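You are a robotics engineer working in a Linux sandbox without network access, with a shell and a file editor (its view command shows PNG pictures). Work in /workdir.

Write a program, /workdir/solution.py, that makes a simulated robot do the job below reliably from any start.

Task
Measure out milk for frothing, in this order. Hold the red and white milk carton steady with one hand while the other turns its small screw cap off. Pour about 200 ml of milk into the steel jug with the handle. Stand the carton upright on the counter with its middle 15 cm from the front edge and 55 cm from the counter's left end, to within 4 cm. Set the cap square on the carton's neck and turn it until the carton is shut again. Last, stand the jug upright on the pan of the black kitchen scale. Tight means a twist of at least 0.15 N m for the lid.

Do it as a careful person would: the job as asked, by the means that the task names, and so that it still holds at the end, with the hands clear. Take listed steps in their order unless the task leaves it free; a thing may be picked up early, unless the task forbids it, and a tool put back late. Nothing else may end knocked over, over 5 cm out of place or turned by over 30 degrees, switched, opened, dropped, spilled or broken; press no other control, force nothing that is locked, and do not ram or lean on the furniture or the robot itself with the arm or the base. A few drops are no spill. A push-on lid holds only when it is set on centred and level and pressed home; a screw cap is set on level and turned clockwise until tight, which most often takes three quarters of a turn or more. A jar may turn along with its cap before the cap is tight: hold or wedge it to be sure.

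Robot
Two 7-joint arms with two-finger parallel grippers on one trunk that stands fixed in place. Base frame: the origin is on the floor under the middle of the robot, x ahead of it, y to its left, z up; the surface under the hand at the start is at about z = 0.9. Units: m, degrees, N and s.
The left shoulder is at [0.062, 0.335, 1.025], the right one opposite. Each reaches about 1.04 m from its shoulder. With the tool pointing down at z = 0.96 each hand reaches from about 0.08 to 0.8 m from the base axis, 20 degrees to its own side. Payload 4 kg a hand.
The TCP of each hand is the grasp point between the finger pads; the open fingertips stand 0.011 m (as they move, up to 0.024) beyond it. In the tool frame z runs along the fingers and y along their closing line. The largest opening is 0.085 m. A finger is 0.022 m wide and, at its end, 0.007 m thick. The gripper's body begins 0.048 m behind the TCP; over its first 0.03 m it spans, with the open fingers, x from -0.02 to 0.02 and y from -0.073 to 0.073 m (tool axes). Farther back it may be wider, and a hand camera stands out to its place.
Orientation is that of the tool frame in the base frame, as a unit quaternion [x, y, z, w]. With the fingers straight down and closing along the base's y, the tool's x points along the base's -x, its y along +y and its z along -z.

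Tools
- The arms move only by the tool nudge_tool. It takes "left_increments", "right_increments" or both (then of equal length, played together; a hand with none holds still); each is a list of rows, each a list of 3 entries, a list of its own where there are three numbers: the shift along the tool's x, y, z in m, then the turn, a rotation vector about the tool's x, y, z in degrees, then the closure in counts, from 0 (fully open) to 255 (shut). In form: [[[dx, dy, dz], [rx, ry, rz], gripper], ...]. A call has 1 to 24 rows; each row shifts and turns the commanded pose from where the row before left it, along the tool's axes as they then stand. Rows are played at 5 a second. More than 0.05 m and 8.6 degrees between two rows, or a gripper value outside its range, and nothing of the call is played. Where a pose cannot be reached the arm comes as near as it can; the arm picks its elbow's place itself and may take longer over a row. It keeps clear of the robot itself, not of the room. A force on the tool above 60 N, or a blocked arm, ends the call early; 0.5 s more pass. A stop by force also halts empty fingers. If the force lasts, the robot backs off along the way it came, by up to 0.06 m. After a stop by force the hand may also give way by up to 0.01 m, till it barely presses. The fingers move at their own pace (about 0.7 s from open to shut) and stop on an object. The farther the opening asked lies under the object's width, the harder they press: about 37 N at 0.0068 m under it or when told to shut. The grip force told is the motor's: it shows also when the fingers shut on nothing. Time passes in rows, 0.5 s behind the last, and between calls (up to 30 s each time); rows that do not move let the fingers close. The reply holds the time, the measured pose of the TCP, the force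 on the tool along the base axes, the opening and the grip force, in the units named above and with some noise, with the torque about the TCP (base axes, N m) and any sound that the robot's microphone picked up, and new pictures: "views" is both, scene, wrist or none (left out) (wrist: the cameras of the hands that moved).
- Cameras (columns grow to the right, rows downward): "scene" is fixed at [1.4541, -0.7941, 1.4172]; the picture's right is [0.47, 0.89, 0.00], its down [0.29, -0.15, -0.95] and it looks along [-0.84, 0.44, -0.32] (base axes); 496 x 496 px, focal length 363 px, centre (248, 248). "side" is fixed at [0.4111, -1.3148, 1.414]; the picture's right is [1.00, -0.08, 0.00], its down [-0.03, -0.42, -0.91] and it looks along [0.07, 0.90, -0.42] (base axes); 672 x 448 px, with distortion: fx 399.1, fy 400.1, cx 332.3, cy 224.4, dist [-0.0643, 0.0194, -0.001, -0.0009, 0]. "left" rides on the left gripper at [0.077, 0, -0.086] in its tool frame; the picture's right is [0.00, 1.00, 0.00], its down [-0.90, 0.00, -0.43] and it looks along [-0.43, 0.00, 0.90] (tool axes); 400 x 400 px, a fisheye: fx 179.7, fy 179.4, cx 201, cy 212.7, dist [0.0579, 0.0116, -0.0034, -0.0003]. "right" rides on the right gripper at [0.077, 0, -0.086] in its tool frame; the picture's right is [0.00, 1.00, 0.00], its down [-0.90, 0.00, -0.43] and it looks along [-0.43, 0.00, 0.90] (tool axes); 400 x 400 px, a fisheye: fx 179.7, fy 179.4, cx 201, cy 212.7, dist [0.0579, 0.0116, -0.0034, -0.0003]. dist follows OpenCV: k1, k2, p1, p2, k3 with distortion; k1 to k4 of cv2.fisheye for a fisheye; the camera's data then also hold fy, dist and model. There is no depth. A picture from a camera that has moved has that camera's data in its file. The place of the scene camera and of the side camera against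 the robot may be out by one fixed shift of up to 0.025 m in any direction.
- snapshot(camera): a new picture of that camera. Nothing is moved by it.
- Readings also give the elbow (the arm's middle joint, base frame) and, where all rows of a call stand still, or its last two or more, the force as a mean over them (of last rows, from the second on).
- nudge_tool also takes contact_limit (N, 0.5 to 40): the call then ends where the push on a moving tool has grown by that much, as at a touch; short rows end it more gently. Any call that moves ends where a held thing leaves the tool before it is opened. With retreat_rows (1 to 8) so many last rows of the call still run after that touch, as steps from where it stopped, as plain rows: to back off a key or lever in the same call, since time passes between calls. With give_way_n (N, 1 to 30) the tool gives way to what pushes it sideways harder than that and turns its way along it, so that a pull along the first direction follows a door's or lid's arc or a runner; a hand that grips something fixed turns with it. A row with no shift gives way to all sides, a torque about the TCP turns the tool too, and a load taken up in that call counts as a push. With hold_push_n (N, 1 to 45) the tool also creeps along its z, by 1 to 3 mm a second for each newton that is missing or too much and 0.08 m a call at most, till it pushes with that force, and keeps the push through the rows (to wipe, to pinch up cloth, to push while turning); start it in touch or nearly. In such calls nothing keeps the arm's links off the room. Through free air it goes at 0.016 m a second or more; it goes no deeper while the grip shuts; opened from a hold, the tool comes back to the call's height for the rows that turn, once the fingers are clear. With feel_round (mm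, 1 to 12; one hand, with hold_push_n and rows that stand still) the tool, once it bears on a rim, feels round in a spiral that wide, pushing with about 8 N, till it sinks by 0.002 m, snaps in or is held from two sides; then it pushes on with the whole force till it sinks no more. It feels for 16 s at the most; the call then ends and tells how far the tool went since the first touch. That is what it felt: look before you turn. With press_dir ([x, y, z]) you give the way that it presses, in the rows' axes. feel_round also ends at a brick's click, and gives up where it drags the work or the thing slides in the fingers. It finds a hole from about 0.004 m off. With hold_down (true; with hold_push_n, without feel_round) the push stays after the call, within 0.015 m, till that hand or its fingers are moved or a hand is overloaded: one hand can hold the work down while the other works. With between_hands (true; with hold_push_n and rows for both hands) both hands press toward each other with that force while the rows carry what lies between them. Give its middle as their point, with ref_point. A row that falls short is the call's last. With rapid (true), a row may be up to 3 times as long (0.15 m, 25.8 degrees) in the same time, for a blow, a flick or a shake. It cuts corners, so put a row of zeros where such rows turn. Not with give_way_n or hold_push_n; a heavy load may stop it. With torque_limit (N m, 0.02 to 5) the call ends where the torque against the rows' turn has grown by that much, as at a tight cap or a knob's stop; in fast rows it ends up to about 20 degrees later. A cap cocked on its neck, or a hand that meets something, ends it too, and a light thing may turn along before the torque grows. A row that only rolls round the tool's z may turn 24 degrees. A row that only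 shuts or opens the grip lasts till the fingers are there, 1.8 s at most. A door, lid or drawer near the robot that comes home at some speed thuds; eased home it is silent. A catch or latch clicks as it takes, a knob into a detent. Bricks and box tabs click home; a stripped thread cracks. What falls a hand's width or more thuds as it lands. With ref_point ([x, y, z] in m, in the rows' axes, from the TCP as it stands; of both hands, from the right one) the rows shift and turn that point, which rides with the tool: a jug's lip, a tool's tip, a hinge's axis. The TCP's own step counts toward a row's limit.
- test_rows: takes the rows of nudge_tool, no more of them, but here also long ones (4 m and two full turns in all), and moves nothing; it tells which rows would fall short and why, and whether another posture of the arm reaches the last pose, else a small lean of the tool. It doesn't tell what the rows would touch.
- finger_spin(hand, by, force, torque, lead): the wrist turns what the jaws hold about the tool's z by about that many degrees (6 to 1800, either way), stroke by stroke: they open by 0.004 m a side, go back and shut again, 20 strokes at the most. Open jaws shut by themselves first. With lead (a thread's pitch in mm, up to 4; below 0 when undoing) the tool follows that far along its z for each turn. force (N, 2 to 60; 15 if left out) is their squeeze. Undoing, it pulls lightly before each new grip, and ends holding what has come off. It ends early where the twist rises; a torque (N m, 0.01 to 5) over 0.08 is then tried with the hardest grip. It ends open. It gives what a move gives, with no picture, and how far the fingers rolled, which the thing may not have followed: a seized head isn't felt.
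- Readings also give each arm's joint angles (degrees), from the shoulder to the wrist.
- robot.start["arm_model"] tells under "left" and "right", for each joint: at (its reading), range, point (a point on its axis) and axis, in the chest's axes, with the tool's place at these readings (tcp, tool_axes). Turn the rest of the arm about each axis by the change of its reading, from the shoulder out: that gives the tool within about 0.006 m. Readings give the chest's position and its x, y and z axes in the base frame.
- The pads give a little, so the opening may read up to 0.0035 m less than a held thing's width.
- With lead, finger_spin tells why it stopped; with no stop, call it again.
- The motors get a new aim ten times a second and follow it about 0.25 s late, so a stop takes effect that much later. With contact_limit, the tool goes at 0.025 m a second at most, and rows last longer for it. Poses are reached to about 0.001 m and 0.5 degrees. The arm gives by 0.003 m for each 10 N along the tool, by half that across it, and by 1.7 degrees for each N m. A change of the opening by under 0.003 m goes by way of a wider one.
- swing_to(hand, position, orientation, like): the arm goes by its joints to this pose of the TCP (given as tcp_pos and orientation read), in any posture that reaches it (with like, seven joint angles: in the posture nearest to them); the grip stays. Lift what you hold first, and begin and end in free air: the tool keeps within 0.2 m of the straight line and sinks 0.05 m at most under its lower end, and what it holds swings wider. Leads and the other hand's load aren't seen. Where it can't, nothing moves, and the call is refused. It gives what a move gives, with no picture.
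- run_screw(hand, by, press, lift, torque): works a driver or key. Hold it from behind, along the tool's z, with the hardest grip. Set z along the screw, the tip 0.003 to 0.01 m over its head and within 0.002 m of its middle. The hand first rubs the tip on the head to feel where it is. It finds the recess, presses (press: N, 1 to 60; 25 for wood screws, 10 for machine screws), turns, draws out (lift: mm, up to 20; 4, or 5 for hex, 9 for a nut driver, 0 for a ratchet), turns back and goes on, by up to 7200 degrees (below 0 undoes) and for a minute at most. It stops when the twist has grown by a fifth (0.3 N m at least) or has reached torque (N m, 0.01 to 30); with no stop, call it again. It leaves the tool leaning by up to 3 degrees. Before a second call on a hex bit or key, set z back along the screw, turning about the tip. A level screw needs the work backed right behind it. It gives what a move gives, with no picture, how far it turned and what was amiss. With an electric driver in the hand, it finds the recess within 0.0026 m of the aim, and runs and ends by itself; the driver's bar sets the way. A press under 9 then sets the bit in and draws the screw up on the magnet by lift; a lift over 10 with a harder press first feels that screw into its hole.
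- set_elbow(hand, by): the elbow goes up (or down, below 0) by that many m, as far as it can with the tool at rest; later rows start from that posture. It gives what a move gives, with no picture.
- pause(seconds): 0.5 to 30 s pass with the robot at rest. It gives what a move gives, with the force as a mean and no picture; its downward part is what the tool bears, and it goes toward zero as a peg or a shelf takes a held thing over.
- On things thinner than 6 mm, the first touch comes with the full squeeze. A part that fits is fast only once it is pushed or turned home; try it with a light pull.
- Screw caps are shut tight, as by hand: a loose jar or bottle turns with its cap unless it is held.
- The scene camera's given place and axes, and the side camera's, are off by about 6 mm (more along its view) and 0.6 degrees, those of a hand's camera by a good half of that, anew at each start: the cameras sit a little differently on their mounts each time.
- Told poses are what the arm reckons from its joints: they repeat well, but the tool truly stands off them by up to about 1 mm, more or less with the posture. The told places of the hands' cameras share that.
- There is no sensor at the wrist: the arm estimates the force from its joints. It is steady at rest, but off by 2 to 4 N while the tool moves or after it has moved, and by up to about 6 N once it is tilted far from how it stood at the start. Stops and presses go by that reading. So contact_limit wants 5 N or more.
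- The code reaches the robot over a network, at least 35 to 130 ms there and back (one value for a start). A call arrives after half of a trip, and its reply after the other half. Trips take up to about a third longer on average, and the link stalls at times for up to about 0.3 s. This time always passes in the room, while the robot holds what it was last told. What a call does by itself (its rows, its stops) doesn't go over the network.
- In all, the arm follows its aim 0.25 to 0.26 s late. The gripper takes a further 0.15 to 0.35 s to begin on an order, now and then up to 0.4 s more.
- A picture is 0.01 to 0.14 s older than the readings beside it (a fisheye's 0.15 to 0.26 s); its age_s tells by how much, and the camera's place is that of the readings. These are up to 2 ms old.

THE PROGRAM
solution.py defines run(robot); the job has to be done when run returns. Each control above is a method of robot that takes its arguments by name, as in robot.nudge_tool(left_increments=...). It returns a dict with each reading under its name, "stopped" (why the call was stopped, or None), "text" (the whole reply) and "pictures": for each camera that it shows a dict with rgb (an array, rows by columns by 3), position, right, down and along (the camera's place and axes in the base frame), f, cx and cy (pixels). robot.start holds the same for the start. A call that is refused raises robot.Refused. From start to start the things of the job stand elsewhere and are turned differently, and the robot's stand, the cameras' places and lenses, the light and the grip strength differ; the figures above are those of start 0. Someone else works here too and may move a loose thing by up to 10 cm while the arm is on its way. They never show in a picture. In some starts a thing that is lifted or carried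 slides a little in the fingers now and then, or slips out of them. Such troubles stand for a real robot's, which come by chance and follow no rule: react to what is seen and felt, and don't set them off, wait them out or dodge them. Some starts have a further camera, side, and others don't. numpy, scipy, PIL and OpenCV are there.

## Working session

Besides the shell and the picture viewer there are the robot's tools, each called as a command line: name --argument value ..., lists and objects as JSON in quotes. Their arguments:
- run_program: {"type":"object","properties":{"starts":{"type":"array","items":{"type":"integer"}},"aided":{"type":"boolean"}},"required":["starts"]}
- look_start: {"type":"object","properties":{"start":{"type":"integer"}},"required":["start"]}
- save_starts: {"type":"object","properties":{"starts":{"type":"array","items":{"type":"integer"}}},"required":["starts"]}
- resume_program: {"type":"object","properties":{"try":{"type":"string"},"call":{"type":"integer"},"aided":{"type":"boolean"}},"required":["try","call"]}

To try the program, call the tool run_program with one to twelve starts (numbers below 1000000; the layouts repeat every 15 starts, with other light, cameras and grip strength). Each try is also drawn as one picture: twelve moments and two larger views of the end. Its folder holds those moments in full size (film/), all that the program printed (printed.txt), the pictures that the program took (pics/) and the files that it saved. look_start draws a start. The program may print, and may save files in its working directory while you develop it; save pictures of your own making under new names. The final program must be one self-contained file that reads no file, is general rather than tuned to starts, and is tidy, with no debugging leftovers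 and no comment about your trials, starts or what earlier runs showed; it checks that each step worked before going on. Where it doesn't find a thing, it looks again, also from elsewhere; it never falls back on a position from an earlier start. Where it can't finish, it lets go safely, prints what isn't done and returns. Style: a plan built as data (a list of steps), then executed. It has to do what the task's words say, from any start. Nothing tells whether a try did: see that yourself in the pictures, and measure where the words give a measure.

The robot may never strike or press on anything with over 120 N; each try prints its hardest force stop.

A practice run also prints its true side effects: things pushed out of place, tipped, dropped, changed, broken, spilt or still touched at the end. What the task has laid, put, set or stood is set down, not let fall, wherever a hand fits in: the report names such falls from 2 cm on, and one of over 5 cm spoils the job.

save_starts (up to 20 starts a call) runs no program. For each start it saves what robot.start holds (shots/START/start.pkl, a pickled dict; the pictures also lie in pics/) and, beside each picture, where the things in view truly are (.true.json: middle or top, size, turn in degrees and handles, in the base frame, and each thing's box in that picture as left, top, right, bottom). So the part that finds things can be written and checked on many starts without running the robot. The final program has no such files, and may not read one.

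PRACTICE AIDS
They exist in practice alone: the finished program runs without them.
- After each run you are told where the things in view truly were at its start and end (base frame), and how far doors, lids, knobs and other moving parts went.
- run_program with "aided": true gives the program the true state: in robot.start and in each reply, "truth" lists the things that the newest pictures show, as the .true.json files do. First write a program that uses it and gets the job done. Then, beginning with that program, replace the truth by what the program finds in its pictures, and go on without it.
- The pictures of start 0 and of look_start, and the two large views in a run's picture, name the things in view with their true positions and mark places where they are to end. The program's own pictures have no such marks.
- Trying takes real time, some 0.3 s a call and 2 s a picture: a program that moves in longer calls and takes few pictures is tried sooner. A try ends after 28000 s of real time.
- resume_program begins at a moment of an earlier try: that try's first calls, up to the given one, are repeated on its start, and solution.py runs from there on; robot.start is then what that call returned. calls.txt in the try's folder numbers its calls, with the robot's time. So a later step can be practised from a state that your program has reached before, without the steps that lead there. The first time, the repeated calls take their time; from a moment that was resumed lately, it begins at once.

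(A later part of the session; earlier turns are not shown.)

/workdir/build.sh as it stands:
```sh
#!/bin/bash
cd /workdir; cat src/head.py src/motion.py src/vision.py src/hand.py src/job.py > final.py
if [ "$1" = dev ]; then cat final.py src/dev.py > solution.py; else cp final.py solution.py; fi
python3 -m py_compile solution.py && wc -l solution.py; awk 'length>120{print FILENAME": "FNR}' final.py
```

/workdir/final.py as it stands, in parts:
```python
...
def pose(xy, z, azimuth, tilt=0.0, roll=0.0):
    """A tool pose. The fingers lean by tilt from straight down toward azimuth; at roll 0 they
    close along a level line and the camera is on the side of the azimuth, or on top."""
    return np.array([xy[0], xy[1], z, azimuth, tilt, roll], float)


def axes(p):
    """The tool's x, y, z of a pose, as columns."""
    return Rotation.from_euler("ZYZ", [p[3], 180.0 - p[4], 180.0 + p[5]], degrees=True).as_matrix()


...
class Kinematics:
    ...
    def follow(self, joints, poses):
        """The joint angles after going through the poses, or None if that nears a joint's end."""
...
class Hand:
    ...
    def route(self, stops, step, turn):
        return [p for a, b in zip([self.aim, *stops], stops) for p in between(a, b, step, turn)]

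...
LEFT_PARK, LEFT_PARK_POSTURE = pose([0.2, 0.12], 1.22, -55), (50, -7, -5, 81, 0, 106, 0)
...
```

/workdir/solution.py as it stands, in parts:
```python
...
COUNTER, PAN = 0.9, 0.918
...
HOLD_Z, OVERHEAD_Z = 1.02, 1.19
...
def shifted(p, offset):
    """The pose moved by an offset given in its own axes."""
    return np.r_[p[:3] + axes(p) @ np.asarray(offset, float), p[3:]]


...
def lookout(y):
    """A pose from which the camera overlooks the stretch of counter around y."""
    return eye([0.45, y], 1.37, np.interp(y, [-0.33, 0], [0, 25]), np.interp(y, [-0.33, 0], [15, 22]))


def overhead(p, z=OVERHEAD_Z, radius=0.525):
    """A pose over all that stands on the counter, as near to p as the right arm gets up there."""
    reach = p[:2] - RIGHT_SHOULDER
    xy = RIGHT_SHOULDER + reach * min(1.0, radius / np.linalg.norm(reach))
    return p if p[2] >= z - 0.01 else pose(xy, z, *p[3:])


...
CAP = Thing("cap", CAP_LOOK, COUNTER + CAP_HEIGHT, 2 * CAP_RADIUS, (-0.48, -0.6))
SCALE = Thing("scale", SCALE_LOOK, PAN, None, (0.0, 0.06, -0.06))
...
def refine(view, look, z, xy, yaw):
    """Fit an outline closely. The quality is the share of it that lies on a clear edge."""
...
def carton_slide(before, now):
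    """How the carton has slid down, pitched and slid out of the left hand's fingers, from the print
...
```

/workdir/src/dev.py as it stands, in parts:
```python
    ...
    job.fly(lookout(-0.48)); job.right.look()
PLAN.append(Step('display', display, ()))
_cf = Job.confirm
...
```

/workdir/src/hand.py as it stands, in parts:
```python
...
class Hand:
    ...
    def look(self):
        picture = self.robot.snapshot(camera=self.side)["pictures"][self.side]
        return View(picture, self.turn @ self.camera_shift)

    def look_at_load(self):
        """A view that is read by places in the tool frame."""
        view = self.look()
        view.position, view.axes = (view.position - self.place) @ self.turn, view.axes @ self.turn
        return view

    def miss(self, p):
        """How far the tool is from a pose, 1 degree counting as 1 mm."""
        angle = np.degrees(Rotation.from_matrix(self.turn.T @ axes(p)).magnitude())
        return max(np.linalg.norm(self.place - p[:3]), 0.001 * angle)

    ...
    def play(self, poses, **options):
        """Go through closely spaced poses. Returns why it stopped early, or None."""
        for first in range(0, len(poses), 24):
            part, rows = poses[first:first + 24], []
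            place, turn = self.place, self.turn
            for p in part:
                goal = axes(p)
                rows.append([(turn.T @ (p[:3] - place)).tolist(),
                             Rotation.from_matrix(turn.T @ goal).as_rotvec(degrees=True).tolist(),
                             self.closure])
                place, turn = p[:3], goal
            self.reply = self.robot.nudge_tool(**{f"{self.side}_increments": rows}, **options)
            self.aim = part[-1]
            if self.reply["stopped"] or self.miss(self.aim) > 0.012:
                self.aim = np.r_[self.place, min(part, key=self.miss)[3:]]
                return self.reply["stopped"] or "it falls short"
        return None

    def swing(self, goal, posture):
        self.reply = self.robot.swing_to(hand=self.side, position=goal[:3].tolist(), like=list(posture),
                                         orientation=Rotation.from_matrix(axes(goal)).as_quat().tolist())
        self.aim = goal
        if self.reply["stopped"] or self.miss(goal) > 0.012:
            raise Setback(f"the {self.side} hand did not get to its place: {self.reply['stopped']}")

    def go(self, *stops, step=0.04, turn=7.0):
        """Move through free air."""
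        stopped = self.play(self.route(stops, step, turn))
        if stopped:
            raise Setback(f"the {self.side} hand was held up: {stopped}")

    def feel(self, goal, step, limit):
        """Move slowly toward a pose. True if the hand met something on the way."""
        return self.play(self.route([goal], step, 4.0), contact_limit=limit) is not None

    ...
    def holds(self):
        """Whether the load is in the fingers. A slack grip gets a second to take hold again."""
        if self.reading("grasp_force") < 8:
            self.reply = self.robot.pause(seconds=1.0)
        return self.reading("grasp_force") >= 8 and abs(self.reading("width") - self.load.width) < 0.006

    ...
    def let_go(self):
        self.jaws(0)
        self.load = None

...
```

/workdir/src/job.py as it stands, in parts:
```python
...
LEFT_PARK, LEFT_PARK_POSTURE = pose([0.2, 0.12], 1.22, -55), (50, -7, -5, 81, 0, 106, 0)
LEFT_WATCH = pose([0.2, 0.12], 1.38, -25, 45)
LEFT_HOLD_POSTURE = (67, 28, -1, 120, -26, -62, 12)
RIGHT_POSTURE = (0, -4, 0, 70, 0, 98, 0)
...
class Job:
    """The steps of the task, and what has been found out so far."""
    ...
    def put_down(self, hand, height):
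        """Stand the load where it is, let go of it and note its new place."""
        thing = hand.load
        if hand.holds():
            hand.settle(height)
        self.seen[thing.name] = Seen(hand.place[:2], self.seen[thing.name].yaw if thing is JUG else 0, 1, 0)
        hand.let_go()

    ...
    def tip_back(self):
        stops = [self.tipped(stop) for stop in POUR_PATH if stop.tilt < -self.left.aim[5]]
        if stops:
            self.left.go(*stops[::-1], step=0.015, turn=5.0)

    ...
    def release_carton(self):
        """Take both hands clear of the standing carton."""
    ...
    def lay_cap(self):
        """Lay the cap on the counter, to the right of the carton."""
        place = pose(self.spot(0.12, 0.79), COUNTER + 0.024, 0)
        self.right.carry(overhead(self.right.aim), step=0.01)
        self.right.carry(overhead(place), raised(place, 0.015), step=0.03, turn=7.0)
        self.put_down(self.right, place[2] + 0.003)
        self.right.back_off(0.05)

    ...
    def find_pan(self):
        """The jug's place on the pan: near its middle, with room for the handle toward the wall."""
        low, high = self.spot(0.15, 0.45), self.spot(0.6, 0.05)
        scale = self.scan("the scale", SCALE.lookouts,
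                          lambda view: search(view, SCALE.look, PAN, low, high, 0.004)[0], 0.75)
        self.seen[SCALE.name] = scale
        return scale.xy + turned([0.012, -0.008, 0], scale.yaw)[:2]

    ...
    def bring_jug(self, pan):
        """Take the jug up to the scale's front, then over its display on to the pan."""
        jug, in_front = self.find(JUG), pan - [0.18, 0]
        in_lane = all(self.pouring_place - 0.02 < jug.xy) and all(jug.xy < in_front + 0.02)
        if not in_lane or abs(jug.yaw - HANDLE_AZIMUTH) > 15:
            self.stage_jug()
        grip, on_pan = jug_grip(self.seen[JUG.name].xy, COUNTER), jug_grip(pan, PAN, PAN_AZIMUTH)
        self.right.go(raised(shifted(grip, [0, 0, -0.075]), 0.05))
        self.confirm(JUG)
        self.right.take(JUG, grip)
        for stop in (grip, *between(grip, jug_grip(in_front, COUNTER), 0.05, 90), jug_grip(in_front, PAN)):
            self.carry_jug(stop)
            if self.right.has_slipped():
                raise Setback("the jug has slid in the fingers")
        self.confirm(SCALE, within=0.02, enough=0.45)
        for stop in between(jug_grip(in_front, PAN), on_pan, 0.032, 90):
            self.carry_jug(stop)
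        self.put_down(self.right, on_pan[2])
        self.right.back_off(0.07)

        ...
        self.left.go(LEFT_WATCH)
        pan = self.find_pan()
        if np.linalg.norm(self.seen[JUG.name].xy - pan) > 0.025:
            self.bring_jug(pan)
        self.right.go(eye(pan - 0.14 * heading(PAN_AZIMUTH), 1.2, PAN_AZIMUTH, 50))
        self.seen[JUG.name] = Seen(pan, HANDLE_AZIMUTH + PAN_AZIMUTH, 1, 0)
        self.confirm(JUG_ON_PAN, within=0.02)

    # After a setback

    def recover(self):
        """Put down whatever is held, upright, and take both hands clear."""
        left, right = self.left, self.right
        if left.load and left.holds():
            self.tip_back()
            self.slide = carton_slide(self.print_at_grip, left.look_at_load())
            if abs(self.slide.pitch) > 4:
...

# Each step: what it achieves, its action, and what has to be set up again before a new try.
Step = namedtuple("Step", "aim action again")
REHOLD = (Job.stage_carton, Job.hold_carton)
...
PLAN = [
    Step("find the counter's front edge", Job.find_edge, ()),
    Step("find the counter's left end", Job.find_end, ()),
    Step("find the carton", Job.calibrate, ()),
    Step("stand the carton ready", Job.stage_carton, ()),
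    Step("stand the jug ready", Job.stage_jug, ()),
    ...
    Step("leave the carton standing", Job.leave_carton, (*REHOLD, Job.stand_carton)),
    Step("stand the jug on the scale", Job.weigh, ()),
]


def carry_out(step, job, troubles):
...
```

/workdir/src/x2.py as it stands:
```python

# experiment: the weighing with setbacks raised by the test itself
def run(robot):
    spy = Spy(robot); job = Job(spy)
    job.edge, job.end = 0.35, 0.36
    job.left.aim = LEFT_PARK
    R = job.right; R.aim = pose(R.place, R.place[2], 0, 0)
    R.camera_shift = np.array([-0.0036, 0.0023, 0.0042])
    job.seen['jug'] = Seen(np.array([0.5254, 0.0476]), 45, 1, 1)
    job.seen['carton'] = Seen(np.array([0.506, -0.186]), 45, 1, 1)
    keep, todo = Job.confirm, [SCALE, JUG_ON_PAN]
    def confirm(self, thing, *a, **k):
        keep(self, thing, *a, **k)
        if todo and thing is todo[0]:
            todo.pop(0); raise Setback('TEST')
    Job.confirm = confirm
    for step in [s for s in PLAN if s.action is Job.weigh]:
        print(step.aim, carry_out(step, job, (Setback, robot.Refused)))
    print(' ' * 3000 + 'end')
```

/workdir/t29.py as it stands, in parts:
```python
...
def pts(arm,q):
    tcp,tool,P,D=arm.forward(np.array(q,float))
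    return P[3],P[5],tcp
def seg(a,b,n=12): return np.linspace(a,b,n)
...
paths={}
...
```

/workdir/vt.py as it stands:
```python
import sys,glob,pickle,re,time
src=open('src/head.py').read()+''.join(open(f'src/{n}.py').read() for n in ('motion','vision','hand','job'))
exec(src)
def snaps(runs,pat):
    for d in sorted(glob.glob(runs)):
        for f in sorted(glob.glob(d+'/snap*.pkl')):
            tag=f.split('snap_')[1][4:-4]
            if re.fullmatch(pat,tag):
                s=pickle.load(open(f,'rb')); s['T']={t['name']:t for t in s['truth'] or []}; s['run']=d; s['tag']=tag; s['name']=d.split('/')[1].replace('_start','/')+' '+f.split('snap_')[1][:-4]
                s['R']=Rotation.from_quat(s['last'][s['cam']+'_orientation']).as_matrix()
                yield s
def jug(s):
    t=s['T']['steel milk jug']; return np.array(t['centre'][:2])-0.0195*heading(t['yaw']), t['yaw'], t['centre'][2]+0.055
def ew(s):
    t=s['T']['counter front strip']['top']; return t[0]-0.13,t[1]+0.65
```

View /workdir/v/a.png

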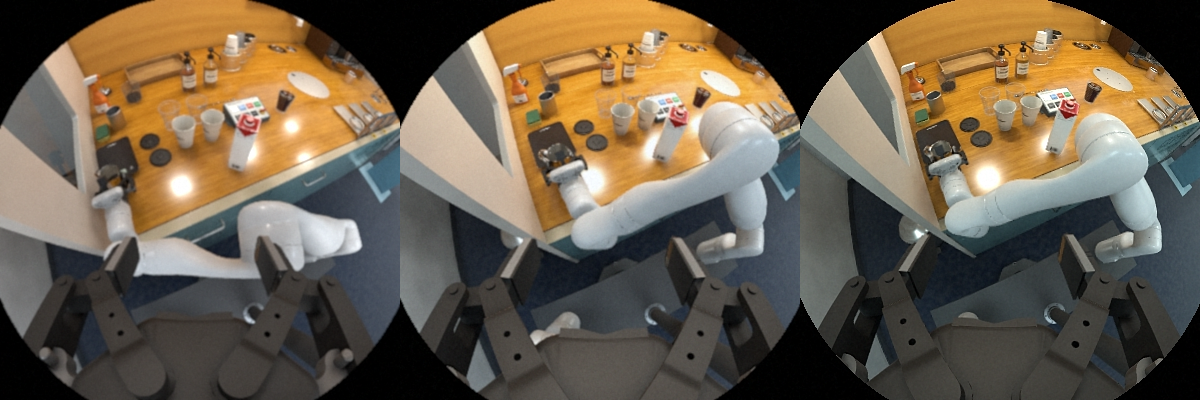

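```bash
cd /workdir; sed -i '/^for name,W in/,$d' t29.py; cat >> t29.py <<'E'
print(L.arm.low,L.arm.high)
PR={k:np.array([np.r_[seg(*pts(R.arm,q)[:2]),seg(*pts(R.arm,q)[1:])] for q in v]).reshape(-1,3) for k,v in paths.items()}
res=[]
for x,y,z,az,t in itertools.product((.1,.16,.22),(.16,.22,.28),(1.44,1.5,1.56),(-45,-25,-10),(45,60,70)):
    W=pose([x,y],z,az,t); wr=W[:3]-.31*axes(W)[:,2]
    if np.linalg.norm(wr-[.062,.335,1.025])>.70: continue
    L.aim=LEFT_PARK; ql=L.arm.follow(LEFT_PARK_POSTURE,L.route([W],.05,8))
    if ql is None: continue
    a=pts(L.arm,ql); A=np.r_[seg(a[0],a[1]),seg(a[1],a[2])]
    d={k:round(float(np.linalg.norm(A[:,None]-B[None],axis=2).min()),2) for k,B in PR.items()}
    res.append((min(d.values()),W.tolist(),np.round(ql).tolist(),np.round(a[:2],2).tolist(),list(d.values())))
res.sort(key=lambda r:-r[0])
for r in res[:25]: print(*r)
E
time python3 t29.py
```

```text
stuck [ 0.2568599  -0.19814683  1.37282649] [0.19839914 0.10956218 1.34567901] [0.40986127 0.1127058  1.11970411] 0.3095008454609035
stuck dist 0.033240502399744534
[-175. -126. -175.    2. -175. -117. -175.] [175. 126. 175. 145. 175. 117. 175.]
0.28 [0.1, 0.28, 1.56, -45.0, 70.0, 0.0] [46.0, -39.0, -2.0, 45.0, 2.0, 104.0, -2.0] [[-0.12, 0.52, 1.35], [-0.11, 0.49, 1.67]] [0.28, 0.34, 0.32, 0.37, 0.36]
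0.28 [0.1, 0.28, 1.56, -25.0, 70.0, 0.0] [32.0, -37.0, -15.0, 44.0, 15.0, 106.0, -11.0] [[-0.15, 0.47, 1.36], [-0.16, 0.4, 1.67]] [0.28, 0.34, 0.32, 0.37, 0.36]
0.28 [0.1, 0.28, 1.56, -10.0, 70.0, 0.0] [21.0, -35.0, -25.0, 42.0, 25.0, 109.0, -18.0] [[-0.17, 0.42, 1.37], [-0.19, 0.33, 1.67]] [0.28, 0.34, 0.32, 0.37, 0.36]
0.26 [0.16, 0.28, 1.56, -45.0, 70.0, 0.0] [48.0, -37.0, 6.0, 50.0, -0.0, 97.0, 4.0] [[-0.11, 0.52, 1.36], [-0.05, 0.49, 1.67]] [0.26, 0.31, 0.3, 0.34, 0.35]
0.26 [0.16, 0.28, 1.56, -25.0, 70.0, 0.0] [35.0, -36.0, -8.0, 51.0, 14.0, 97.0, -8.0] [[-0.14, 0.48, 1.36], [-0.1, 0.4, 1.67]] [0.26, 0.31, 0.3, 0.34, 0.35]
0.26 [0.16, 0.28, 1.56, -10.0, 70.0, 0.0] [25.0, -34.0, -19.0, 50.0, 24.0, 100.0, -17.0] [[-0.16, 0.44, 1.37], [-0.13, 0.33, 1.67]] [0.26, 0.31, 0.3, 0.34, 0.35]
0.26 [0.22, 0.28, 1.56, -45.0, 70.0, 0.0] [50.0, -35.0, 15.0, 53.0, -4.0, 92.0, 10.0] [[-0.09, 0.52, 1.37], [0.01, 0.49, 1.67]] [0.26, 0.28, 0.3, 0.33, 0.33]
0.26 [0.22, 0.28, 1.56, -25.0, 60.0, 0.0] [38.0, -24.0, 0.0, 37.0, 12.0, 108.0, -3.0] [[-0.07, 0.44, 1.41], [-0.02, 0.39, 1.71]] [0.26, 0.28, 0.3, 0.33, 0.33]
0.26 [0.22, 0.28, 1.56, -25.0, 70.0, 0.0] [37.0, -34.0, -1.0, 55.0, 12.0, 90.0, -5.0] [[-0.13, 0.48, 1.37], [-0.04, 0.4, 1.67]] [0.26, 0.28, 0.3, 0.33, 0.33]
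0.26 [0.22, 0.28, 1.56, -10.0, 60.0, 0.0] [26.0, -22.0, -15.0, 37.0, 24.0, 109.0, -13.0] [[-0.08, 0.41, 1.41], [-0.04, 0.33, 1.71]] [0.26, 0.28, 0.3, 0.33, 0.33]
0.26 [0.22, 0.28, 1.56, -10.0, 70.0, 0.0] [27.0, -32.0, -13.0, 55.0, 23.0, 92.0, -16.0] [[-0.14, 0.44, 1.38], [-0.07, 0.33, 1.67]] [0.26, 0.28, 0.3, 0.33, 0.33]
0.24 [0.1, 0.28, 1.5, -45.0, 60.0, 0.0] [46.0, -40.0, -2.0, 52.0, 2.0, 108.0, -2.0] [[-0.12, 0.53, 1.35], [-0.09, 0.47, 1.65]] [0.24, 0.32, 0.3, 0.35, 0.32]
0.24 [0.1, 0.28, 1.5, -45.0, 70.0, 0.0] [46.0, -48.0, -2.0, 65.0, 2.0, 94.0, -2.0] [[-0.15, 0.56, 1.3], [-0.11, 0.49, 1.61]] [0.24, 0.32, 0.3, 0.35, 0.32]
0.24 [0.1, 0.28, 1.5, -25.0, 60.0, 0.0] [34.0, -38.0, -14.0, 51.0, 14.0, 110.0, -14.0] [[-0.15, 0.48, 1.35], [-0.14, 0.39, 1.65]] [0.24, 0.32, 0.3, 0.35, 0.32]
0.24 [0.1, 0.28, 1.5, -25.0, 70.0, 0.0] [34.0, -47.0, -13.0, 63.0, 14.0, 96.0, -14.0] [[-0.19, 0.51, 1.31], [-0.16, 0.4, 1.61]] [0.24, 0.32, 0.3, 0.35, 0.32]
0.24 [0.1, 0.28, 1.5, -10.0, 60.0, 0.0] [24.0, -37.0, -24.0, 49.0, 22.0, 113.0, -21.0] [[-0.17, 0.44, 1.36], [-0.16, 0.33, 1.65]] [0.24, 0.32, 0.3, 0.35, 0.32]
0.24 [0.1, 0.28, 1.5, -10.0, 70.0, 0.0] [25.0, -45.0, -22.0, 62.0, 22.0, 100.0, -23.0] [[-0.21, 0.46, 1.32], [-0.19, 0.33, 1.61]] [0.24, 0.32, 0.3, 0.35, 0.32]
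0.23 [0.1, 0.22, 1.56, -45.0, 70.0, 0.0] [43.0, -37.0, -10.0, 49.0, 4.0, 97.0, -7.0] [[-0.12, 0.51, 1.36], [-0.11, 0.43, 1.67]] [0.23, 0.3, 0.26, 0.32, 0.33]
0.23 [0.1, 0.22, 1.56, -25.0, 70.0, 0.0] [28.0, -34.0, -25.0, 45.0, 18.0, 103.0, -18.0] [[-0.15, 0.45, 1.37], [-0.16, 0.34, 1.67]] [0.23, 0.3, 0.26, 0.32, 0.33]
0.23 [0.1, 0.22, 1.56, -10.0, 70.0, 0.0] [15.0, -32.0, -38.0, 40.0, 28.0, 109.0, -25.0] [[-0.16, 0.4, 1.38], [-0.19, 0.27, 1.67]] [0.23, 0.3, 0.26, 0.32, 0.33]
0.23 [0.16, 0.28, 1.5, -45.0, 60.0, 0.0] [48.0, -38.0, 6.0, 56.0, 0.0, 102.0, 4.0] [[-0.11, 0.53, 1.36], [-0.03, 0.47, 1.65]] [0.23, 0.28, 0.29, 0.32, 0.3]
0.23 [0.16, 0.28, 1.5, -45.0, 70.0, 0.0] [48.0, -46.0, 6.0, 69.0, 0.0, 88.0, 4.0] [[-0.14, 0.56, 1.32], [-0.05, 0.49, 1.61]] [0.23, 0.28, 0.29, 0.32, 0.3]
0.23 [0.16, 0.28, 1.5, -25.0, 60.0, 0.0] [36.0, -37.0, -7.0, 56.0, 13.0, 102.0, -10.0] [[-0.14, 0.48, 1.36], [-0.08, 0.39, 1.65]] [0.23, 0.28, 0.29, 0.32, 0.3]
0.23 [0.16, 0.28, 1.5, -25.0, 70.0, 0.0] [36.0, -45.0, -7.0, 69.0, 13.0, 88.0, -11.0] [[-0.18, 0.51, 1.32], [-0.1, 0.4, 1.61]] [0.23, 0.28, 0.29, 0.32, 0.3]
0.23 [0.16, 0.28, 1.5, -10.0, 60.0, 0.0] [27.0, -35.0, -17.0, 56.0, 22.0, 105.0, -20.0] [[-0.15, 0.45, 1.37], [-0.1, 0.33, 1.65]] [0.23, 0.28, 0.29, 0.32, 0.3]
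real	0m1.578s
user	0m1.692s
sys	0m0.088s
```

```bash
cd /workdir; sed -i 's/itertools.product((.1,.16,.22).*/itertools.product((.16,.2),(.2,.22),(1.5,1.52,1.54),(-25,-15),(55,60)):/' t29.py; python3 t29.py | tail -26; ls shots/24/pics shots/9/pics
```

```text
[-175. -126. -175.    2. -175. -117. -175.] [175. 126. 175. 145. 175. 117. 175.]
0.2 [0.16, 0.22, 1.54, -25.0, 60.0, 0.0] [32.0, -27.0, -20.0, 42.0, 17.0, 107.0, -16.0] [[-0.1, 0.44, 1.4], [-0.08, 0.33, 1.69]] [0.2, 0.26, 0.24, 0.28, 0.3]
0.2 [0.16, 0.22, 1.54, -15.0, 60.0, 0.0] [24.0, -25.0, -30.0, 40.0, 25.0, 111.0, -22.0] [[-0.1, 0.41, 1.4], [-0.1, 0.29, 1.69]] [0.2, 0.26, 0.24, 0.28, 0.3]
0.2 [0.2, 0.22, 1.54, -25.0, 55.0, 0.0] [34.0, -21.0, -16.0, 36.0, 17.0, 112.0, -12.0] [[-0.06, 0.42, 1.42], [-0.03, 0.33, 1.72]] [0.2, 0.23, 0.24, 0.27, 0.29]
0.2 [0.2, 0.22, 1.54, -25.0, 60.0, 0.0] [34.0, -26.0, -14.0, 46.0, 16.0, 103.0, -13.0] [[-0.09, 0.44, 1.4], [-0.04, 0.33, 1.69]] [0.2, 0.23, 0.24, 0.27, 0.29]
0.2 [0.2, 0.22, 1.54, -15.0, 60.0, 0.0] [27.0, -24.0, -24.0, 44.0, 25.0, 106.0, -21.0] [[-0.09, 0.41, 1.41], [-0.06, 0.29, 1.69]] [0.2, 0.23, 0.24, 0.27, 0.29]
0.19 [0.16, 0.22, 1.52, -25.0, 55.0, 0.0] [33.0, -26.0, -20.0, 42.0, 17.0, 111.0, -16.0] [[-0.09, 0.44, 1.4], [-0.07, 0.33, 1.7]] [0.19, 0.25, 0.24, 0.28, 0.29]
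0.19 [0.16, 0.22, 1.52, -25.0, 60.0, 0.0] [33.0, -31.0, -18.0, 50.0, 16.0, 103.0, -17.0] [[-0.12, 0.45, 1.39], [-0.08, 0.33, 1.67]] [0.19, 0.25, 0.24, 0.28, 0.29]
0.19 [0.16, 0.22, 1.52, -15.0, 60.0, 0.0] [26.0, -29.0, -27.0, 48.0, 23.0, 107.0, -24.0] [[-0.12, 0.43, 1.39], [-0.1, 0.29, 1.67]] [0.19, 0.25, 0.24, 0.28, 0.29]
0.19 [0.2, 0.22, 1.52, -25.0, 55.0, 0.0] [35.0, -25.0, -14.0, 45.0, 16.0, 107.0, -14.0] [[-0.08, 0.44, 1.41], [-0.03, 0.33, 1.7]] [0.19, 0.23, 0.23, 0.26, 0.28]
0.19 [0.2, 0.22, 1.52, -25.0, 60.0, 0.0] [35.0, -29.0, -13.0, 53.0, 15.0, 98.0, -14.0] [[-0.11, 0.45, 1.39], [-0.04, 0.33, 1.67]] [0.19, 0.23, 0.23, 0.26, 0.28]
0.19 [0.2, 0.22, 1.52, -15.0, 55.0, 0.0] [28.0, -23.0, -24.0, 44.0, 24.0, 110.0, -21.0] [[-0.08, 0.41, 1.41], [-0.04, 0.29, 1.7]] [0.19, 0.23, 0.23, 0.26, 0.28]
0.19 [0.2, 0.22, 1.52, -15.0, 60.0, 0.0] [28.0, -27.0, -22.0, 52.0, 23.0, 102.0, -22.0] [[-0.11, 0.43, 1.4], [-0.06, 0.29, 1.67]] [0.19, 0.23, 0.23, 0.26, 0.28]
0.18 [0.16, 0.2, 1.54, -25.0, 60.0, 0.0] [31.0, -26.0, -24.0, 42.0, 19.0, 107.0, -18.0] [[-0.1, 0.43, 1.4], [-0.08, 0.31, 1.69]] [0.18, 0.24, 0.22, 0.27, 0.29]
0.18 [0.16, 0.2, 1.54, -15.0, 60.0, 0.0] [22.0, -24.0, -36.0, 39.0, 27.0, 111.0, -25.0] [[-0.1, 0.4, 1.41], [-0.1, 0.27, 1.69]] [0.18, 0.24, 0.22, 0.27, 0.29]
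0.18 [0.16, 0.22, 1.5, -25.0, 55.0, 0.0] [34.0, -29.0, -18.0, 50.0, 15.0, 107.0, -17.0] [[-0.11, 0.45, 1.39], [-0.07, 0.33, 1.68]] [0.18, 0.24, 0.23, 0.27, 0.27]
0.18 [0.16, 0.22, 1.5, -25.0, 60.0, 0.0] [34.0, -34.0, -17.0, 57.0, 15.0, 100.0, -18.0] [[-0.13, 0.47, 1.37], [-0.08, 0.33, 1.65]] [0.18, 0.24, 0.23, 0.27, 0.27]
0.18 [0.16, 0.22, 1.5, -15.0, 55.0, 0.0] [27.0, -27.0, -27.0, 48.0, 23.0, 110.0, -25.0] [[-0.11, 0.43, 1.4], [-0.08, 0.29, 1.68]] [0.18, 0.24, 0.23, 0.27, 0.27]
0.18 [0.16, 0.22, 1.5, -15.0, 60.0, 0.0] [27.0, -32.0, -25.0, 55.0, 22.0, 103.0, -25.0] [[-0.14, 0.44, 1.38], [-0.1, 0.29, 1.65]] [0.18, 0.24, 0.23, 0.27, 0.27]
0.18 [0.2, 0.2, 1.54, -25.0, 55.0, 0.0] [33.0, -19.0, -21.0, 36.0, 20.0, 111.0, -15.0] [[-0.05, 0.41, 1.42], [-0.03, 0.31, 1.72]] [0.18, 0.22, 0.22, 0.25, 0.28]
0.18 [0.2, 0.2, 1.54, -25.0, 60.0, 0.0] [33.0, -25.0, -18.0, 45.0, 18.0, 102.0, -16.0] [[-0.08, 0.43, 1.41], [-0.04, 0.31, 1.69]] [0.18, 0.22, 0.22, 0.25, 0.28]
0.18 [0.2, 0.2, 1.54, -15.0, 60.0, 0.0] [26.0, -22.0, -30.0, 43.0, 27.0, 106.0, -24.0] [[-0.08, 0.41, 1.41], [-0.06, 0.27, 1.69]] [0.18, 0.22, 0.22, 0.25, 0.28]
0.17 [0.16, 0.2, 1.52, -25.0, 55.0, 0.0] [32.0, -24.0, -25.0, 42.0, 19.0, 111.0, -19.0] [[-0.09, 0.43, 1.41], [-0.07, 0.31, 1.7]] [0.17, 0.23, 0.22, 0.26, 0.28]
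0.17 [0.16, 0.2, 1.52, -25.0, 60.0, 0.0] [32.0, -29.0, -22.0, 50.0, 17.0, 103.0, -19.0] [[-0.11, 0.45, 1.39], [-0.08, 0.31, 1.67]] [0.17, 0.23, 0.22, 0.26, 0.28]
0.17 [0.16, 0.2, 1.52, -15.0, 60.0, 0.0] [25.0, -27.0, -32.0, 48.0, 25.0, 107.0, -26.0] [[-0.11, 0.42, 1.4], [-0.1, 0.27, 1.67]] [0.17, 0.23, 0.22, 0.26, 0.28]
0.17 [0.2, 0.2, 1.52, -25.0, 55.0, 0.0] [34.0, -23.0, -18.0, 45.0, 18.0, 106.0, -17.0] [[-0.07, 0.43, 1.41], [-0.03, 0.31, 1.7]] [0.17, 0.21, 0.21, 0.25, 0.27]
shots/24/pics:
000_left.json
000_left.png
000_left.true.json
000_right.json
000_right.png
000_right.true.json
000_scene.json
000_scene.png
000_scene.true.json
000_side.json
000_side.png
000_side.true.json

shots/9/pics:
000_left.json
000_left.png
000_left.true.json
000_right.json
000_right.png
000_right.true.json
000_scene.json
000_scene.png
000_scene.true.json
000_side.json
000_side.png
000_side.true.json
```

View /workdir/start0/pics/000_side.png

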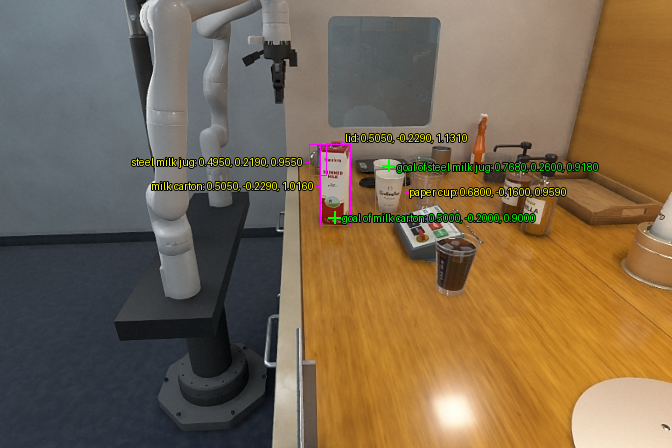

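```bash
cd /workdir; cp -r src src_bak_021; python3 - <<'E'
import re
p='src/job.py'; s=open(p).read()
s=s.replace("LEFT_WATCH = pose([0.2, 0.12], 1.38, -25, 45)","LEFT_WATCH = pose([0.2, 0.22], 1.53, -15, 58)")
s=s.replace('''        self.seen[SCALE.name] = scale
        return''','''        self.seen[SCALE.name] = refine(self.left.look(), SCALE.look, PAN, scale.xy, scale.yaw)
        return''')
s=s.replace('''        """The jug's place on the pan: near its middle, with room for the handle toward the wall."""
''','''        """The jug's place on the pan: near its middle, with room for the handle toward the wall.
        The left camera, which watches the scale from here on, notes where it sees it."""
''')
s=s.replace("self.confirm(SCALE, within=0.02, enough=0.45)","self.confirm(SCALE, within=0.015, enough=0.45)")
old=s[s.index("    # After a setback"):s.index("# Each step: what it achieves")]
new='''    # Getting clear

    def withdraw(self):
        """Take both empty hands back over the counter's front."""
        right = self.right
        right.let_go()
        if right.aim[2] < OVERHEAD_Z - 0.02:
            right.feel(shifted(right.aim, [0, 0, -0.06]), 0.02, 20)
        if not self.left_is_out:
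            self.left.go(LEFT_WATCH)
            right.go(pose(overhead(right.aim, 1.22, 0.42), 1.22, right.aim[3], min(right.aim[4], 20)))
            right.swing(lookout(-0.33), RIGHT_POSTURE)
            self.left.swing(LEFT_PARK, LEFT_PARK_POSTURE)
        self.release_carton()

    def recover(self):
        """After a setback, put down whatever is held, upright, and take both hands clear."""
        left, right = self.left, self.right
        if left.load and left.holds():
            self.tip_back()
            self.slide = carton_slide(self.print_at_grip, left.look_at_load())
            if abs(self.slide.pitch) > 4:
                left.go(pose(left.aim, left.aim[2] + 0.01, left.aim[3], 90 - np.clip(self.slide.pitch, -10, 22)))
        if left.load:
            self.put_down(left, HOLD_Z)
        if right.load is CAP and right.holds():
            self.lay_cap()
        elif right.load:
            self.put_down(right, right.rest_height)
        if right.aim is not None:
            self.withdraw()


'''
s=s.replace(old,new)
s=s.replace('''    Step("stand the jug on the scale", Job.weigh, ()),
''','''    Step("stand the jug on the scale", Job.weigh, ()),
    Step("take the hands clear", Job.withdraw, ()),
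    Step("see the carton still at its place", Job.leave_carton, (*REHOLD, Job.stand_carton)),
''')
open(p,'w').write(s)
p='src/hand.py'; s=open(p).read()
s=s.replace('''            self.aim = part[-1]
            if self.reply["stopped"] or self.miss(self.aim) > 0.012:
                self.aim = np.r_[self.place, min(part, key=self.miss)[3:]]
                return self.reply["stopped"] or "it falls short"
''','''            if self.reply["stopped"] or self.miss(part[-1]) > 0.012:
                self.aim = np.r_[self.place, min([self.aim, *part], key=self.miss)[3:]]
                return self.reply["stopped"] or "it falls short"
            self.aim = part[-1]
''')
open(p,'w').write(s)
p='src/dev.py'; s=open(p).read()
s=s.replace("PLAN.append(Step('display', display, ()))","PLAN.insert(-2, Step('display', display, ()))")
open(p,'w').write(s)
p='src/x2.py'; s=open(p).read()
s=s.replace("for step in [s for s in PLAN if s.action is Job.weigh]:","for step in PLAN[-4:]:")
open(p,'w').write(s)
E
./build.sh dev; cat src/x2.py >> solution.py
python3 - <<'E'
import glob,re,numpy as np,collections
D=collections.defaultdict(list)
for d in sorted(glob.glob('/workdir/runs/019*')+glob.glob('/workdir/runs/02[01]*')):
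    L=open(d+'/printed.txt').read().split('\n'); last={}
    for i,l in enumerate(L):
        m=re.match(r'  snap \d+ (\S+)',l)
        if m: tag=m.group(1)
        m=re.match(r'    = (locate|refine) \[\s*(\S+)\s+(\S+)\s*\] (\S+) (\S+) (\S+)',l)
        if not m: continue
        xy=np.array([float(m.group(2)),float(m.group(3))]); q=float(m.group(6))
        if m.group(1)=='locate':
            last[len(last)]=xy; D['locate '+tag].append((0,q,d))
        else:
            dist=min(np.linalg.norm(xy-p) for p in list(last.values())[-6:] [::-1][:1 if 'pour' not in tag and 'top_up' not in tag else 6])
            D['refine '+tag].append((dist,q,d))
for k,v in sorted(D.items()):
    a=np.array([x[:2] for x in v]); print(k,len(v),'dist',np.round(np.sort(a[a[:,0]<.03,0])[-6:]*1000,1),'q',np.round(np.sort(a[:,1])[:7],2))
E
```

```text
1051 solution.py
locate calibrate 54 dist [0. 0. 0. 0. 0. 0.] q [1. 1. 1. 1. 1. 1. 1.]
locate calibrate.inspect 22 dist [0. 0. 0. 0. 0. 0.] q [1. 1. 1. 1. 1. 1. 1.]
locate hold_carton.inspect 28 dist [0. 0. 0. 0. 0. 0.] q [1. 1. 1. 1. 1. 1. 1.]
locate leave_carton.inspect 18 dist [0. 0. 0. 0. 0. 0.] q [1. 1. 1. 1. 1. 1. 1.]
locate recap.inspect 54 dist [0. 0. 0. 0. 0. 0.] q [0.98 0.98 1.   1.   1.   1.   1.  ]
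locate stage_carton.inspect 60 dist [0. 0. 0. 0. 0. 0.] q [1. 1. 1. 1. 1. 1. 1.]
locate stage_jug.inspect 52 dist [0. 0. 0. 0. 0. 0.] q [0.6  0.61 0.71 0.8  0.87 0.87 0.87]
locate stand_carton.inspect 18 dist [0. 0. 0. 0. 0. 0.] q [1. 1. 1. 1. 1. 1. 1.]
locate uncap.inspect 36 dist [0. 0. 0. 0. 0. 0.] q [1. 1. 1. 1. 1. 1. 1.]
locate weigh.inspect 18 dist [0. 0. 0. 0. 0. 0.] q [0.88 0.89 0.9  0.91 0.91 0.91 0.91]
refine calibrate.confirm 2 dist [0.3 1.8] q [0.98 1.  ]
refine hold_carton.confirm 56 dist [0.9 0.9 0.9 0.9 0.9 1.1] q [1. 1. 1. 1. 1. 1. 1.]
refine pour.confirm 92 dist [2.  2.  2.2 2.4 2.4 2.5] q [0.51 0.52 0.52 0.53 0.53 0.54 0.55]
refine stage_carton.confirm 30 dist [3.  3.  3.1 3.1 3.4 3.4] q [0.76 0.88 0.88 0.91 0.97 0.98 0.98]
refine stage_jug.confirm 21 dist [2.3 2.5 2.6 2.7 3.  7. ] q [0.11 0.64 0.64 0.65 0.71 0.76 0.84]
refine weigh.confirm 54 dist [2.5 2.7 2.8 3.  3.1 3.4] q [0.41 0.45 0.46 0.47 0.51 0.51 0.52]
```

resume_program --try "021_start24" --call 130 --aided true

```text
start 24: the program ran to its end; ended at 694 s after 234 calls; force stops 0; side effects: none; picture: runs/023_start24/film.png
truly, at the start (base frame, m): milk carton middle [0.496, -0.271, 1.016], turned -2.0 degrees; steel milk jug middle [0.453, -0.008, 0.955], turned -24.0 degrees; counter front strip top [0.48, -0.3, 0.9], turned -90.0 degrees; kitchen scale pan top [0.768, 0.26, 0.918], turned -90.0 degrees; lid middle [0.496, -0.271, 1.131], turned -2.0 degrees
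truly, at the end (base frame, m): milk carton middle [0.506, -0.186, 1.016], turned -45.0 degrees; steel milk jug middle [0.597, 0.272, 0.955], turned 45.0 degrees; counter front strip top [0.48, -0.3, 0.9], turned -90.0 degrees; kitchen scale pan top [0.768, 0.26, 0.918], turned -90.0 degrees; lid middle [0.506, -0.186, 1.131], turned -133.0 degrees; paper cup middle [0.68, -0.16, 0.959], turned -100.0 degrees; left tray key middle [0.705, -0.314, 0.942], slid to -0.0 (shut 0.0, open 0.002); paper cup middle [0.695, -0.045, 0.959], turned -80.0 degrees; middle tray key middle [0.705, -0.358, 0.942], slid to -0.0 (shut 0.0, open 0.002); ice key middle [0.752, -0.314, 0.955], slid to -0.0 (shut 0.0, open 0.002); right tray key middle [0.705, -0.402, 0.942], slid to -0.0 (shut 0.0, open 0.002); cold water key middle [0.752, -0.358, 0.955], slid to -0.0 (shut 0.0, open 0.002); pump switch middle [0.704, -0.446, 0.948], turned to 90.0 degrees (shut 0.0, open 90.0)
truly, parts that move: left tray key slides from 0 (shut) to 2 (open) mm: -0 at the start, -0 to -0 on the way, -0 at the end; middle tray key slides from 0 (shut) to 2 (open) mm: -0 at the start, -0 to -0 on the way, -0 at the end; ice key slides from 0 (shut) to 2 (open) mm: -0 at the start, -0 to -0 on the way, -0 at the end; right tray key slides from 0 (shut) to 2 (open) mm: -0 at the start, -0 to -0 on the way, -0 at the end; cold water key slides from 0 (shut) to 2 (open) mm: -0 at the start, -0 to -0 on the way, -0 at the end; pump switch turns from 0 (shut) to 90 (open) degrees: 90 at the start, 90 to 90 on the way, 90 at the end; hot tap key slides from 0 (shut) to 2 (open) mm: -0 at the start, -0 to -0 on the way, -0 at the end; kitchen scale tare button slides from 0 (shut) to 2 (open) mm: -0 at the start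, -0 to -0 on the way, -0 at the end
                                                                                                                                                                                                                                                                                                                                                                                                                                                                                                                                                                                                                                                                                                                                                                                                                                                                                                                                                                                                                                                                                                                                                                                                                                                                                                                                                                                                                                                                                                                                                                                                                                                                                                                                                                                                                                                                                                                                                                                                                                                                                                                                                                                                                                                                                                                                                                                                                                                           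                                                                                                                                     end
```

```bash
cd /workdir; cat runs/023_start24/printed.txt | sed 's/ F\[[^]]*\]//' | cut -c1-260 | head -75; grep -E "^(While|stand|take|see|disp)" runs/023_start24/printed.txt
```

```text
  278.4 weigh l (4s) P[0.2003,0.2193,1.5305] J[25,-24,-23,44,22,107,-19] w0.0851 g0.2 t32.25 
  280.8 weigh.fly r (2s) P[0.4146,-0.0164,1.2626] J[33,10,-18,60,12,90,-23] w0.0847 g0.1 E[0.13,-0.3,1.44] 
  snap 1 weigh.scan C[0.506,-0.186,1.016]-45/0 J[0.537,0.058,0.955]44/0 L[0.506,-0.186,1.131]-133/0
  snap 2 weigh.find_pan C[0.506,-0.186,1.016]-45/0 J[0.537,0.058,0.955]44/0 L[0.506,-0.186,1.131]-133/0
  282.7 weigh.fly r (2s) P[0.4865,0.0136,1.1069] J[27,22,-19,70,9,73,-5] w0.0847 g0.1 E[0.21,-0.26,1.41] 
  snap 3 weigh.inspect C[0.506,-0.186,1.016]-45/0 J[0.537,0.058,0.955]44/0 L[0.506,-0.186,1.131]-133/0
    = locate [0.5247 0.0465] 44.1441 1.0247 0.8969
  286.8 weigh.bring_jug r (4s) P[0.4478,0.0464,1.0416] J[94,30,25,116,86,55,-142] w0.0847 g0.0 E[0.05,-0.12,1.39] 
  snap 4 weigh.confirm C[0.506,-0.186,1.016]-45/0 J[0.537,0.058,0.955]44/0 L[0.506,-0.186,1.131]-133/0
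    = refine [0.5265 0.047 ] 45.5173 1.0293 0.5979
  291.6 weigh.feel r (4s) P[0.5201,0.0468,0.9669] J[85,42,27,114,99,47,-157] w0.0847 g0.1 E[0.09,-0.05,1.33] 
  293.3 weigh.jaws r (3s) P[0.5199,0.0465,0.9671] J[85,42,27,114,99,47,-157] w0.0784 g34.7 E[0.09,-0.05,1.33] 
  294.3 weigh.carry r (1s) P[0.5195,0.0464,0.9797] J[85,41,27,114,99,47,-155] w0.0784 g34.2 E[0.09,-0.06,1.34] 
  295.8 weigh.carry r (2s) P[0.5313,0.089,0.98] J[84,44,26,105,91,46,-146] w0.0784 g34.5 E[0.1,-0.04,1.33] 
  297.6 weigh.carry r (2s) P[0.543,0.1319,0.9802] J[83,47,25,96,86,47,-140] w0.0784 g34.9 E[0.1,-0.02,1.31] 
  299.3 weigh.carry r (3s) P[0.5558,0.1742,0.9796] J[81,51,22,86,80,49,-130] w0.0784 g34.3 E[0.12,-0.01,1.29] 
  301.0 weigh.carry r (5s) P[0.567,0.2178,0.9797] J[79,55,20,75,75,51,-122] w0.0784 g35.0 E[0.13,0.01,1.27] 
  303.5 weigh.carry r (4s) P[0.5788,0.2608,0.9807] J[77,60,18,62,71,54,-114] w0.0784 g34.8 E[0.15,0.03,1.23] 
  304.6 weigh.carry r (2s) P[0.578,0.26,0.9982] J[77,58,18,62,70,55,-112] w0.0784 g34.6 E[0.15,0.02,1.24] 
  snap 5 weigh.confirm C[0.506,-0.186,1.016]-45/0 J[0.596,0.272,0.986]45/0
    = refine [0.7525 0.2692] -0.2013 0.9743 0.8351
While trying to stand the jug on the scale: TEST
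  307.6 recover.feel r (4s) P[0.5798,0.2592,0.9675] J[77,61,18,62,71,54,-115] w0.0784 g34.8 E[0.15,0.03,1.23] stopped in row 9 (right hand): FORCE
  309.7 recover.jaws r (3s) P[0.5802,0.259,0.9673] J[77,61,18,62,71,54,-115] w0.0851 g0.1 E[0.15,0.03,1.23] 
  310.5 recover.jaws r (1s) P[0.5801,0.2591,0.9674] J[77,61,18,62,70,54,-115] w0.0851 g0.1 E[0.15,0.03,1.23] 
  313.5 recover.feel r (3s) P[0.5225,0.2584,0.986] J[82,57,18,68,70,58,-117] w0.0851 g0.1 E[0.11,0.02,1.25] 
  314.3 recover.withdraw l (1s) P[0.2011,0.2192,1.5301] J[25,-24,-23,44,22,107,-19] w0.0851 g0.1 t32.25 
  317.1 recover.withdraw r (3s) P[0.3188,-0.0029,1.2198] J[65,7,0,71,18,93,-62] w0.0851 g0.0 E[0.09,-0.29,1.44] 
  320.9 recover.swing r (4s) P[0.3977,-0.3302,1.2668] J[0,-4,0,72,0,98,0] w0.0851 g0.1 E[0.03,-0.34,1.44] 
  323.3 recover.swing l (2s) P[0.1998,0.1203,1.2201] J[50,-7,-5,81,-1,106,0] w0.0851 g0.1 t89.85 
  325.1 recover.fly r (2s) P[0.3978,-0.4802,1.2668] J[-13,1,18,67,-8,100,29] w0.0851 g0.1 E[0.07,-0.34,1.45] 
  328.4 weigh l (4s) P[0.2007,0.2188,1.5301] J[28,-24,-24,44,24,107,-21] w0.0851 g0.0 t32.22 
  331.8 weigh.fly r (3s) P[0.415,-0.0157,1.262] J[28,11,-25,59,14,91,-25] w0.0851 g0.0 E[0.13,-0.3,1.44] 
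  snap 6 weigh.scan C[0.506,-0.186,1.016]-45/0 J[0.597,0.272,0.955]45/0 L[0.506,-0.186,1.131]-133/0
  snap 7 weigh.find_pan C[0.506,-0.186,1.016]-45/0 J[0.597,0.272,0.955]45/0 L[0.506,-0.186,1.131]-133/0
  335.2 weigh.fly r (3s) P[0.5663,0.2445,1.0967] J[41,45,-23,40,20,65,-7] w0.0851 g0.1 E[0.29,-0.14,1.32] 
  snap 8 weigh.inspect C[0.506,-0.186,1.016]-45/0 J[0.597,0.272,0.955]45/0 L[0.506,-0.186,1.131]-133/0
    = locate [0.5866 0.2623] 46.2527 1.0348 0.6701
  338.6 weigh.fly r (3s) P[0.4135,-0.0177,1.2608] J[28,10,-25,61,14,90,-24] w0.0851 g0.1 E[0.13,-0.3,1.44] 
  snap 9 weigh.find C[0.506,-0.186,1.016]-45/0 J[0.597,0.272,0.955]45/0 L[0.506,-0.186,1.131]-133/0
  341.1 weigh.fly r (2s) P[0.5847,0.0378,1.1026] J[24,35,-24,53,16,76,-7] w0.0851 g0.0 E[0.28,-0.24,1.37] 
  snap 10 weigh.inspect C[0.506,-0.186,1.016]-45/0 J[0.597,0.272,0.955]45/0 L[0.506,-0.186,1.131]-133/0
    = locate [0.6542 0.074 ] 23.7989 0.88 0.6186
  345.6 weigh.fly r (4s) P[0.5724,0.2469,1.0983] J[40,46,-24,39,22,66,-8] w0.0851 g0.1 E[0.29,-0.14,1.32] 
  snap 11 weigh.inspect C[0.506,-0.186,1.016]-45/0 J[0.597,0.272,0.955]45/0 L[0.506,-0.186,1.131]-133/0
    = locate [0.5858 0.26  ] 46.1539 1.0236 0.6804
  350.1 weigh.fly r (5s) P[0.4049,-0.1592,1.2634] J[10,0,-20,70,5,93,-16] w0.0851 g0.1 E[0.06,-0.34,1.45] 
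  snap 12 weigh.find C[0.506,-0.186,1.016]-45/0 J[0.597,0.272,0.955]45/0 L[0.506,-0.186,1.131]-133/0
  353.0 weigh.fly r (3s) P[0.5807,0.004,1.1072] J[22,33,-22,55,14,78,-7] w0.0851 g0.1 E[0.27,-0.25,1.38] 
  snap 13 weigh.inspect C[0.506,-0.186,1.016]-45/0 J[0.597,0.272,0.955]45/0 L[0.506,-0.186,1.131]-133/0
    = locate [0.6545 0.0635] 24.0446 0.88 0.5979
  355.6 weigh.fly r (3s) P[0.4141,0.0432,1.2611] J[39,18,-24,50,20,94,-31] w0.0851 g0.1 E[0.16,-0.26,1.43] 
  snap 14 weigh.find C[0.506,-0.186,1.016]-45/0 J[0.597,0.272,0.955]45/0 L[0.506,-0.186,1.131]-133/0
  358.7 weigh.fly r (3s) P[0.5864,0.0539,1.1032] J[25,35,-24,53,16,74,-8] w0.0851 g0.1 E[0.28,-0.23,1.37] 
  snap 15 weigh.inspect C[0.506,-0.186,1.016]-45/0 J[0.597,0.272,0.955]45/0 L[0.506,-0.186,1.131]-133/0
    = locate [0.654  0.0795] 22.8195 0.88 0.5979
  362.4 weigh.fly r (3s) P[0.5698,0.2487,1.0965] J[41,46,-25,38,22,66,-7] w0.0851 g0.0 E[0.29,-0.14,1.32] 
  snap 16 weigh.inspect C[0.506,-0.186,1.016]-45/0 J[0.597,0.272,0.955]45/0 L[0.506,-0.186,1.131]-133/0
    = locate [0.586  0.2614] 46.2627 1.0387 0.6392
While trying to stand the jug on the scale: the jug is not to be seen
  364.2 recover.jaws r (2s) P[0.5706,0.2491,1.0958] J[41,46,-25,39,22,65,-8] w0.0851 g0.1 E[0.29,-0.14,1.32] 
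  367.2 recover.feel r (3s) P[0.5493,0.2249,1.1474] J[40,41,-25,39,20,70,-7] w0.0851 g0.0 E[0.28,-0.16,1.34] 
  367.9 recover.withdraw l (1s) P[0.2001,0.2201,1.5299] J[27,-24,-24,44,24,107,-21] w0.0851 g0.1 t32.11 
  370.5 recover.withdraw r (2s) P[0.3372,-0.0172,1.2219] J[19,2,-30,76,1,82,-1] w0.0851 g0.1 E[0.07,-0.33,1.45] 
  372.6 recover.swing r (2s) P[0.3974,-0.3305,1.267] J[-5,-4,-4,71,-1,98,1] w0.0851 g0.1 E[0.03,-0.33,1.44] 
  374.9 recover.swing l (2s) P[0.2003,0.1204,1.2195] J[47,-7,-8,81,-1,106,0] w0.0851 g0.0 t90.05 
  376.7 recover.fly r (2s) P[0.3986,-0.4798,1.2678] J[-18,1,13,67,-8,100,29] w0.0851 g0.0 E[0.06,-0.34,1.45] 
  380.1 weigh l (3s) P[0.2003,0.22,1.5305] J[25,-24,-23,44,21,106,-20] w0.0851 g0.1 t32.17 
  383.6 weigh.fly r (4s) P[0.4136,-0.0154,1.2595] J[28,11,-26,60,15,90,-25] w0.0851 g0.0 E[0.13,-0.3,1.44] 
  snap 17 weigh.scan C[0.506,-0.186,1.016]-45/0 J[0.597,0.272,0.955]45/0 L[0.506,-0.186,1.131]-133/0
  snap 18 weigh.find_pan C[0.506,-0.186,1.016]-45/0 J[0.597,0.272,0.955]45/0 L[0.506,-0.186,1.131]-133/0
  387.8 weigh.fly r (4s) P[0.5661,0.2431,1.0966] J[40,45,-24,41,20,64,-7] w0.0851 g0.1 E[0.29,-0.14,1.32] 
  snap 19 weigh.inspect C[0.506,-0.186,1.016]-45/0 J[0.597,0.272,0.955]45/0 L[0.506,-0.186,1.131]-133/0
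    = locate [0.5858 0.2604] 46.0218 1.0259 0.6804
  392.1 weigh.fly r (4s) P[0.4141,-0.0156,1.2613] J[29,11,-25,60,14,91,-25] w0.0851 g0.0 E[0.13,-0.3,1.44] 
While trying to stand the jug on the scale: TEST
While trying to stand the jug on the scale: the jug is not to be seen
While trying to stand the jug on the scale: the jug is not to be seen
While trying to stand the jug on the scale: the jug is not to be seen
While trying to stand the jug on the scale: the jug is not to be seen
While trying to stand the jug on the scale: the jug is not to be seen
While trying to stand the jug on the scale: the jug is not to be seen
While trying to stand the jug on the scale: the jug is not to be seen
stand the jug on the scale False
display True
take the hands clear True
see the carton still at its place True
```

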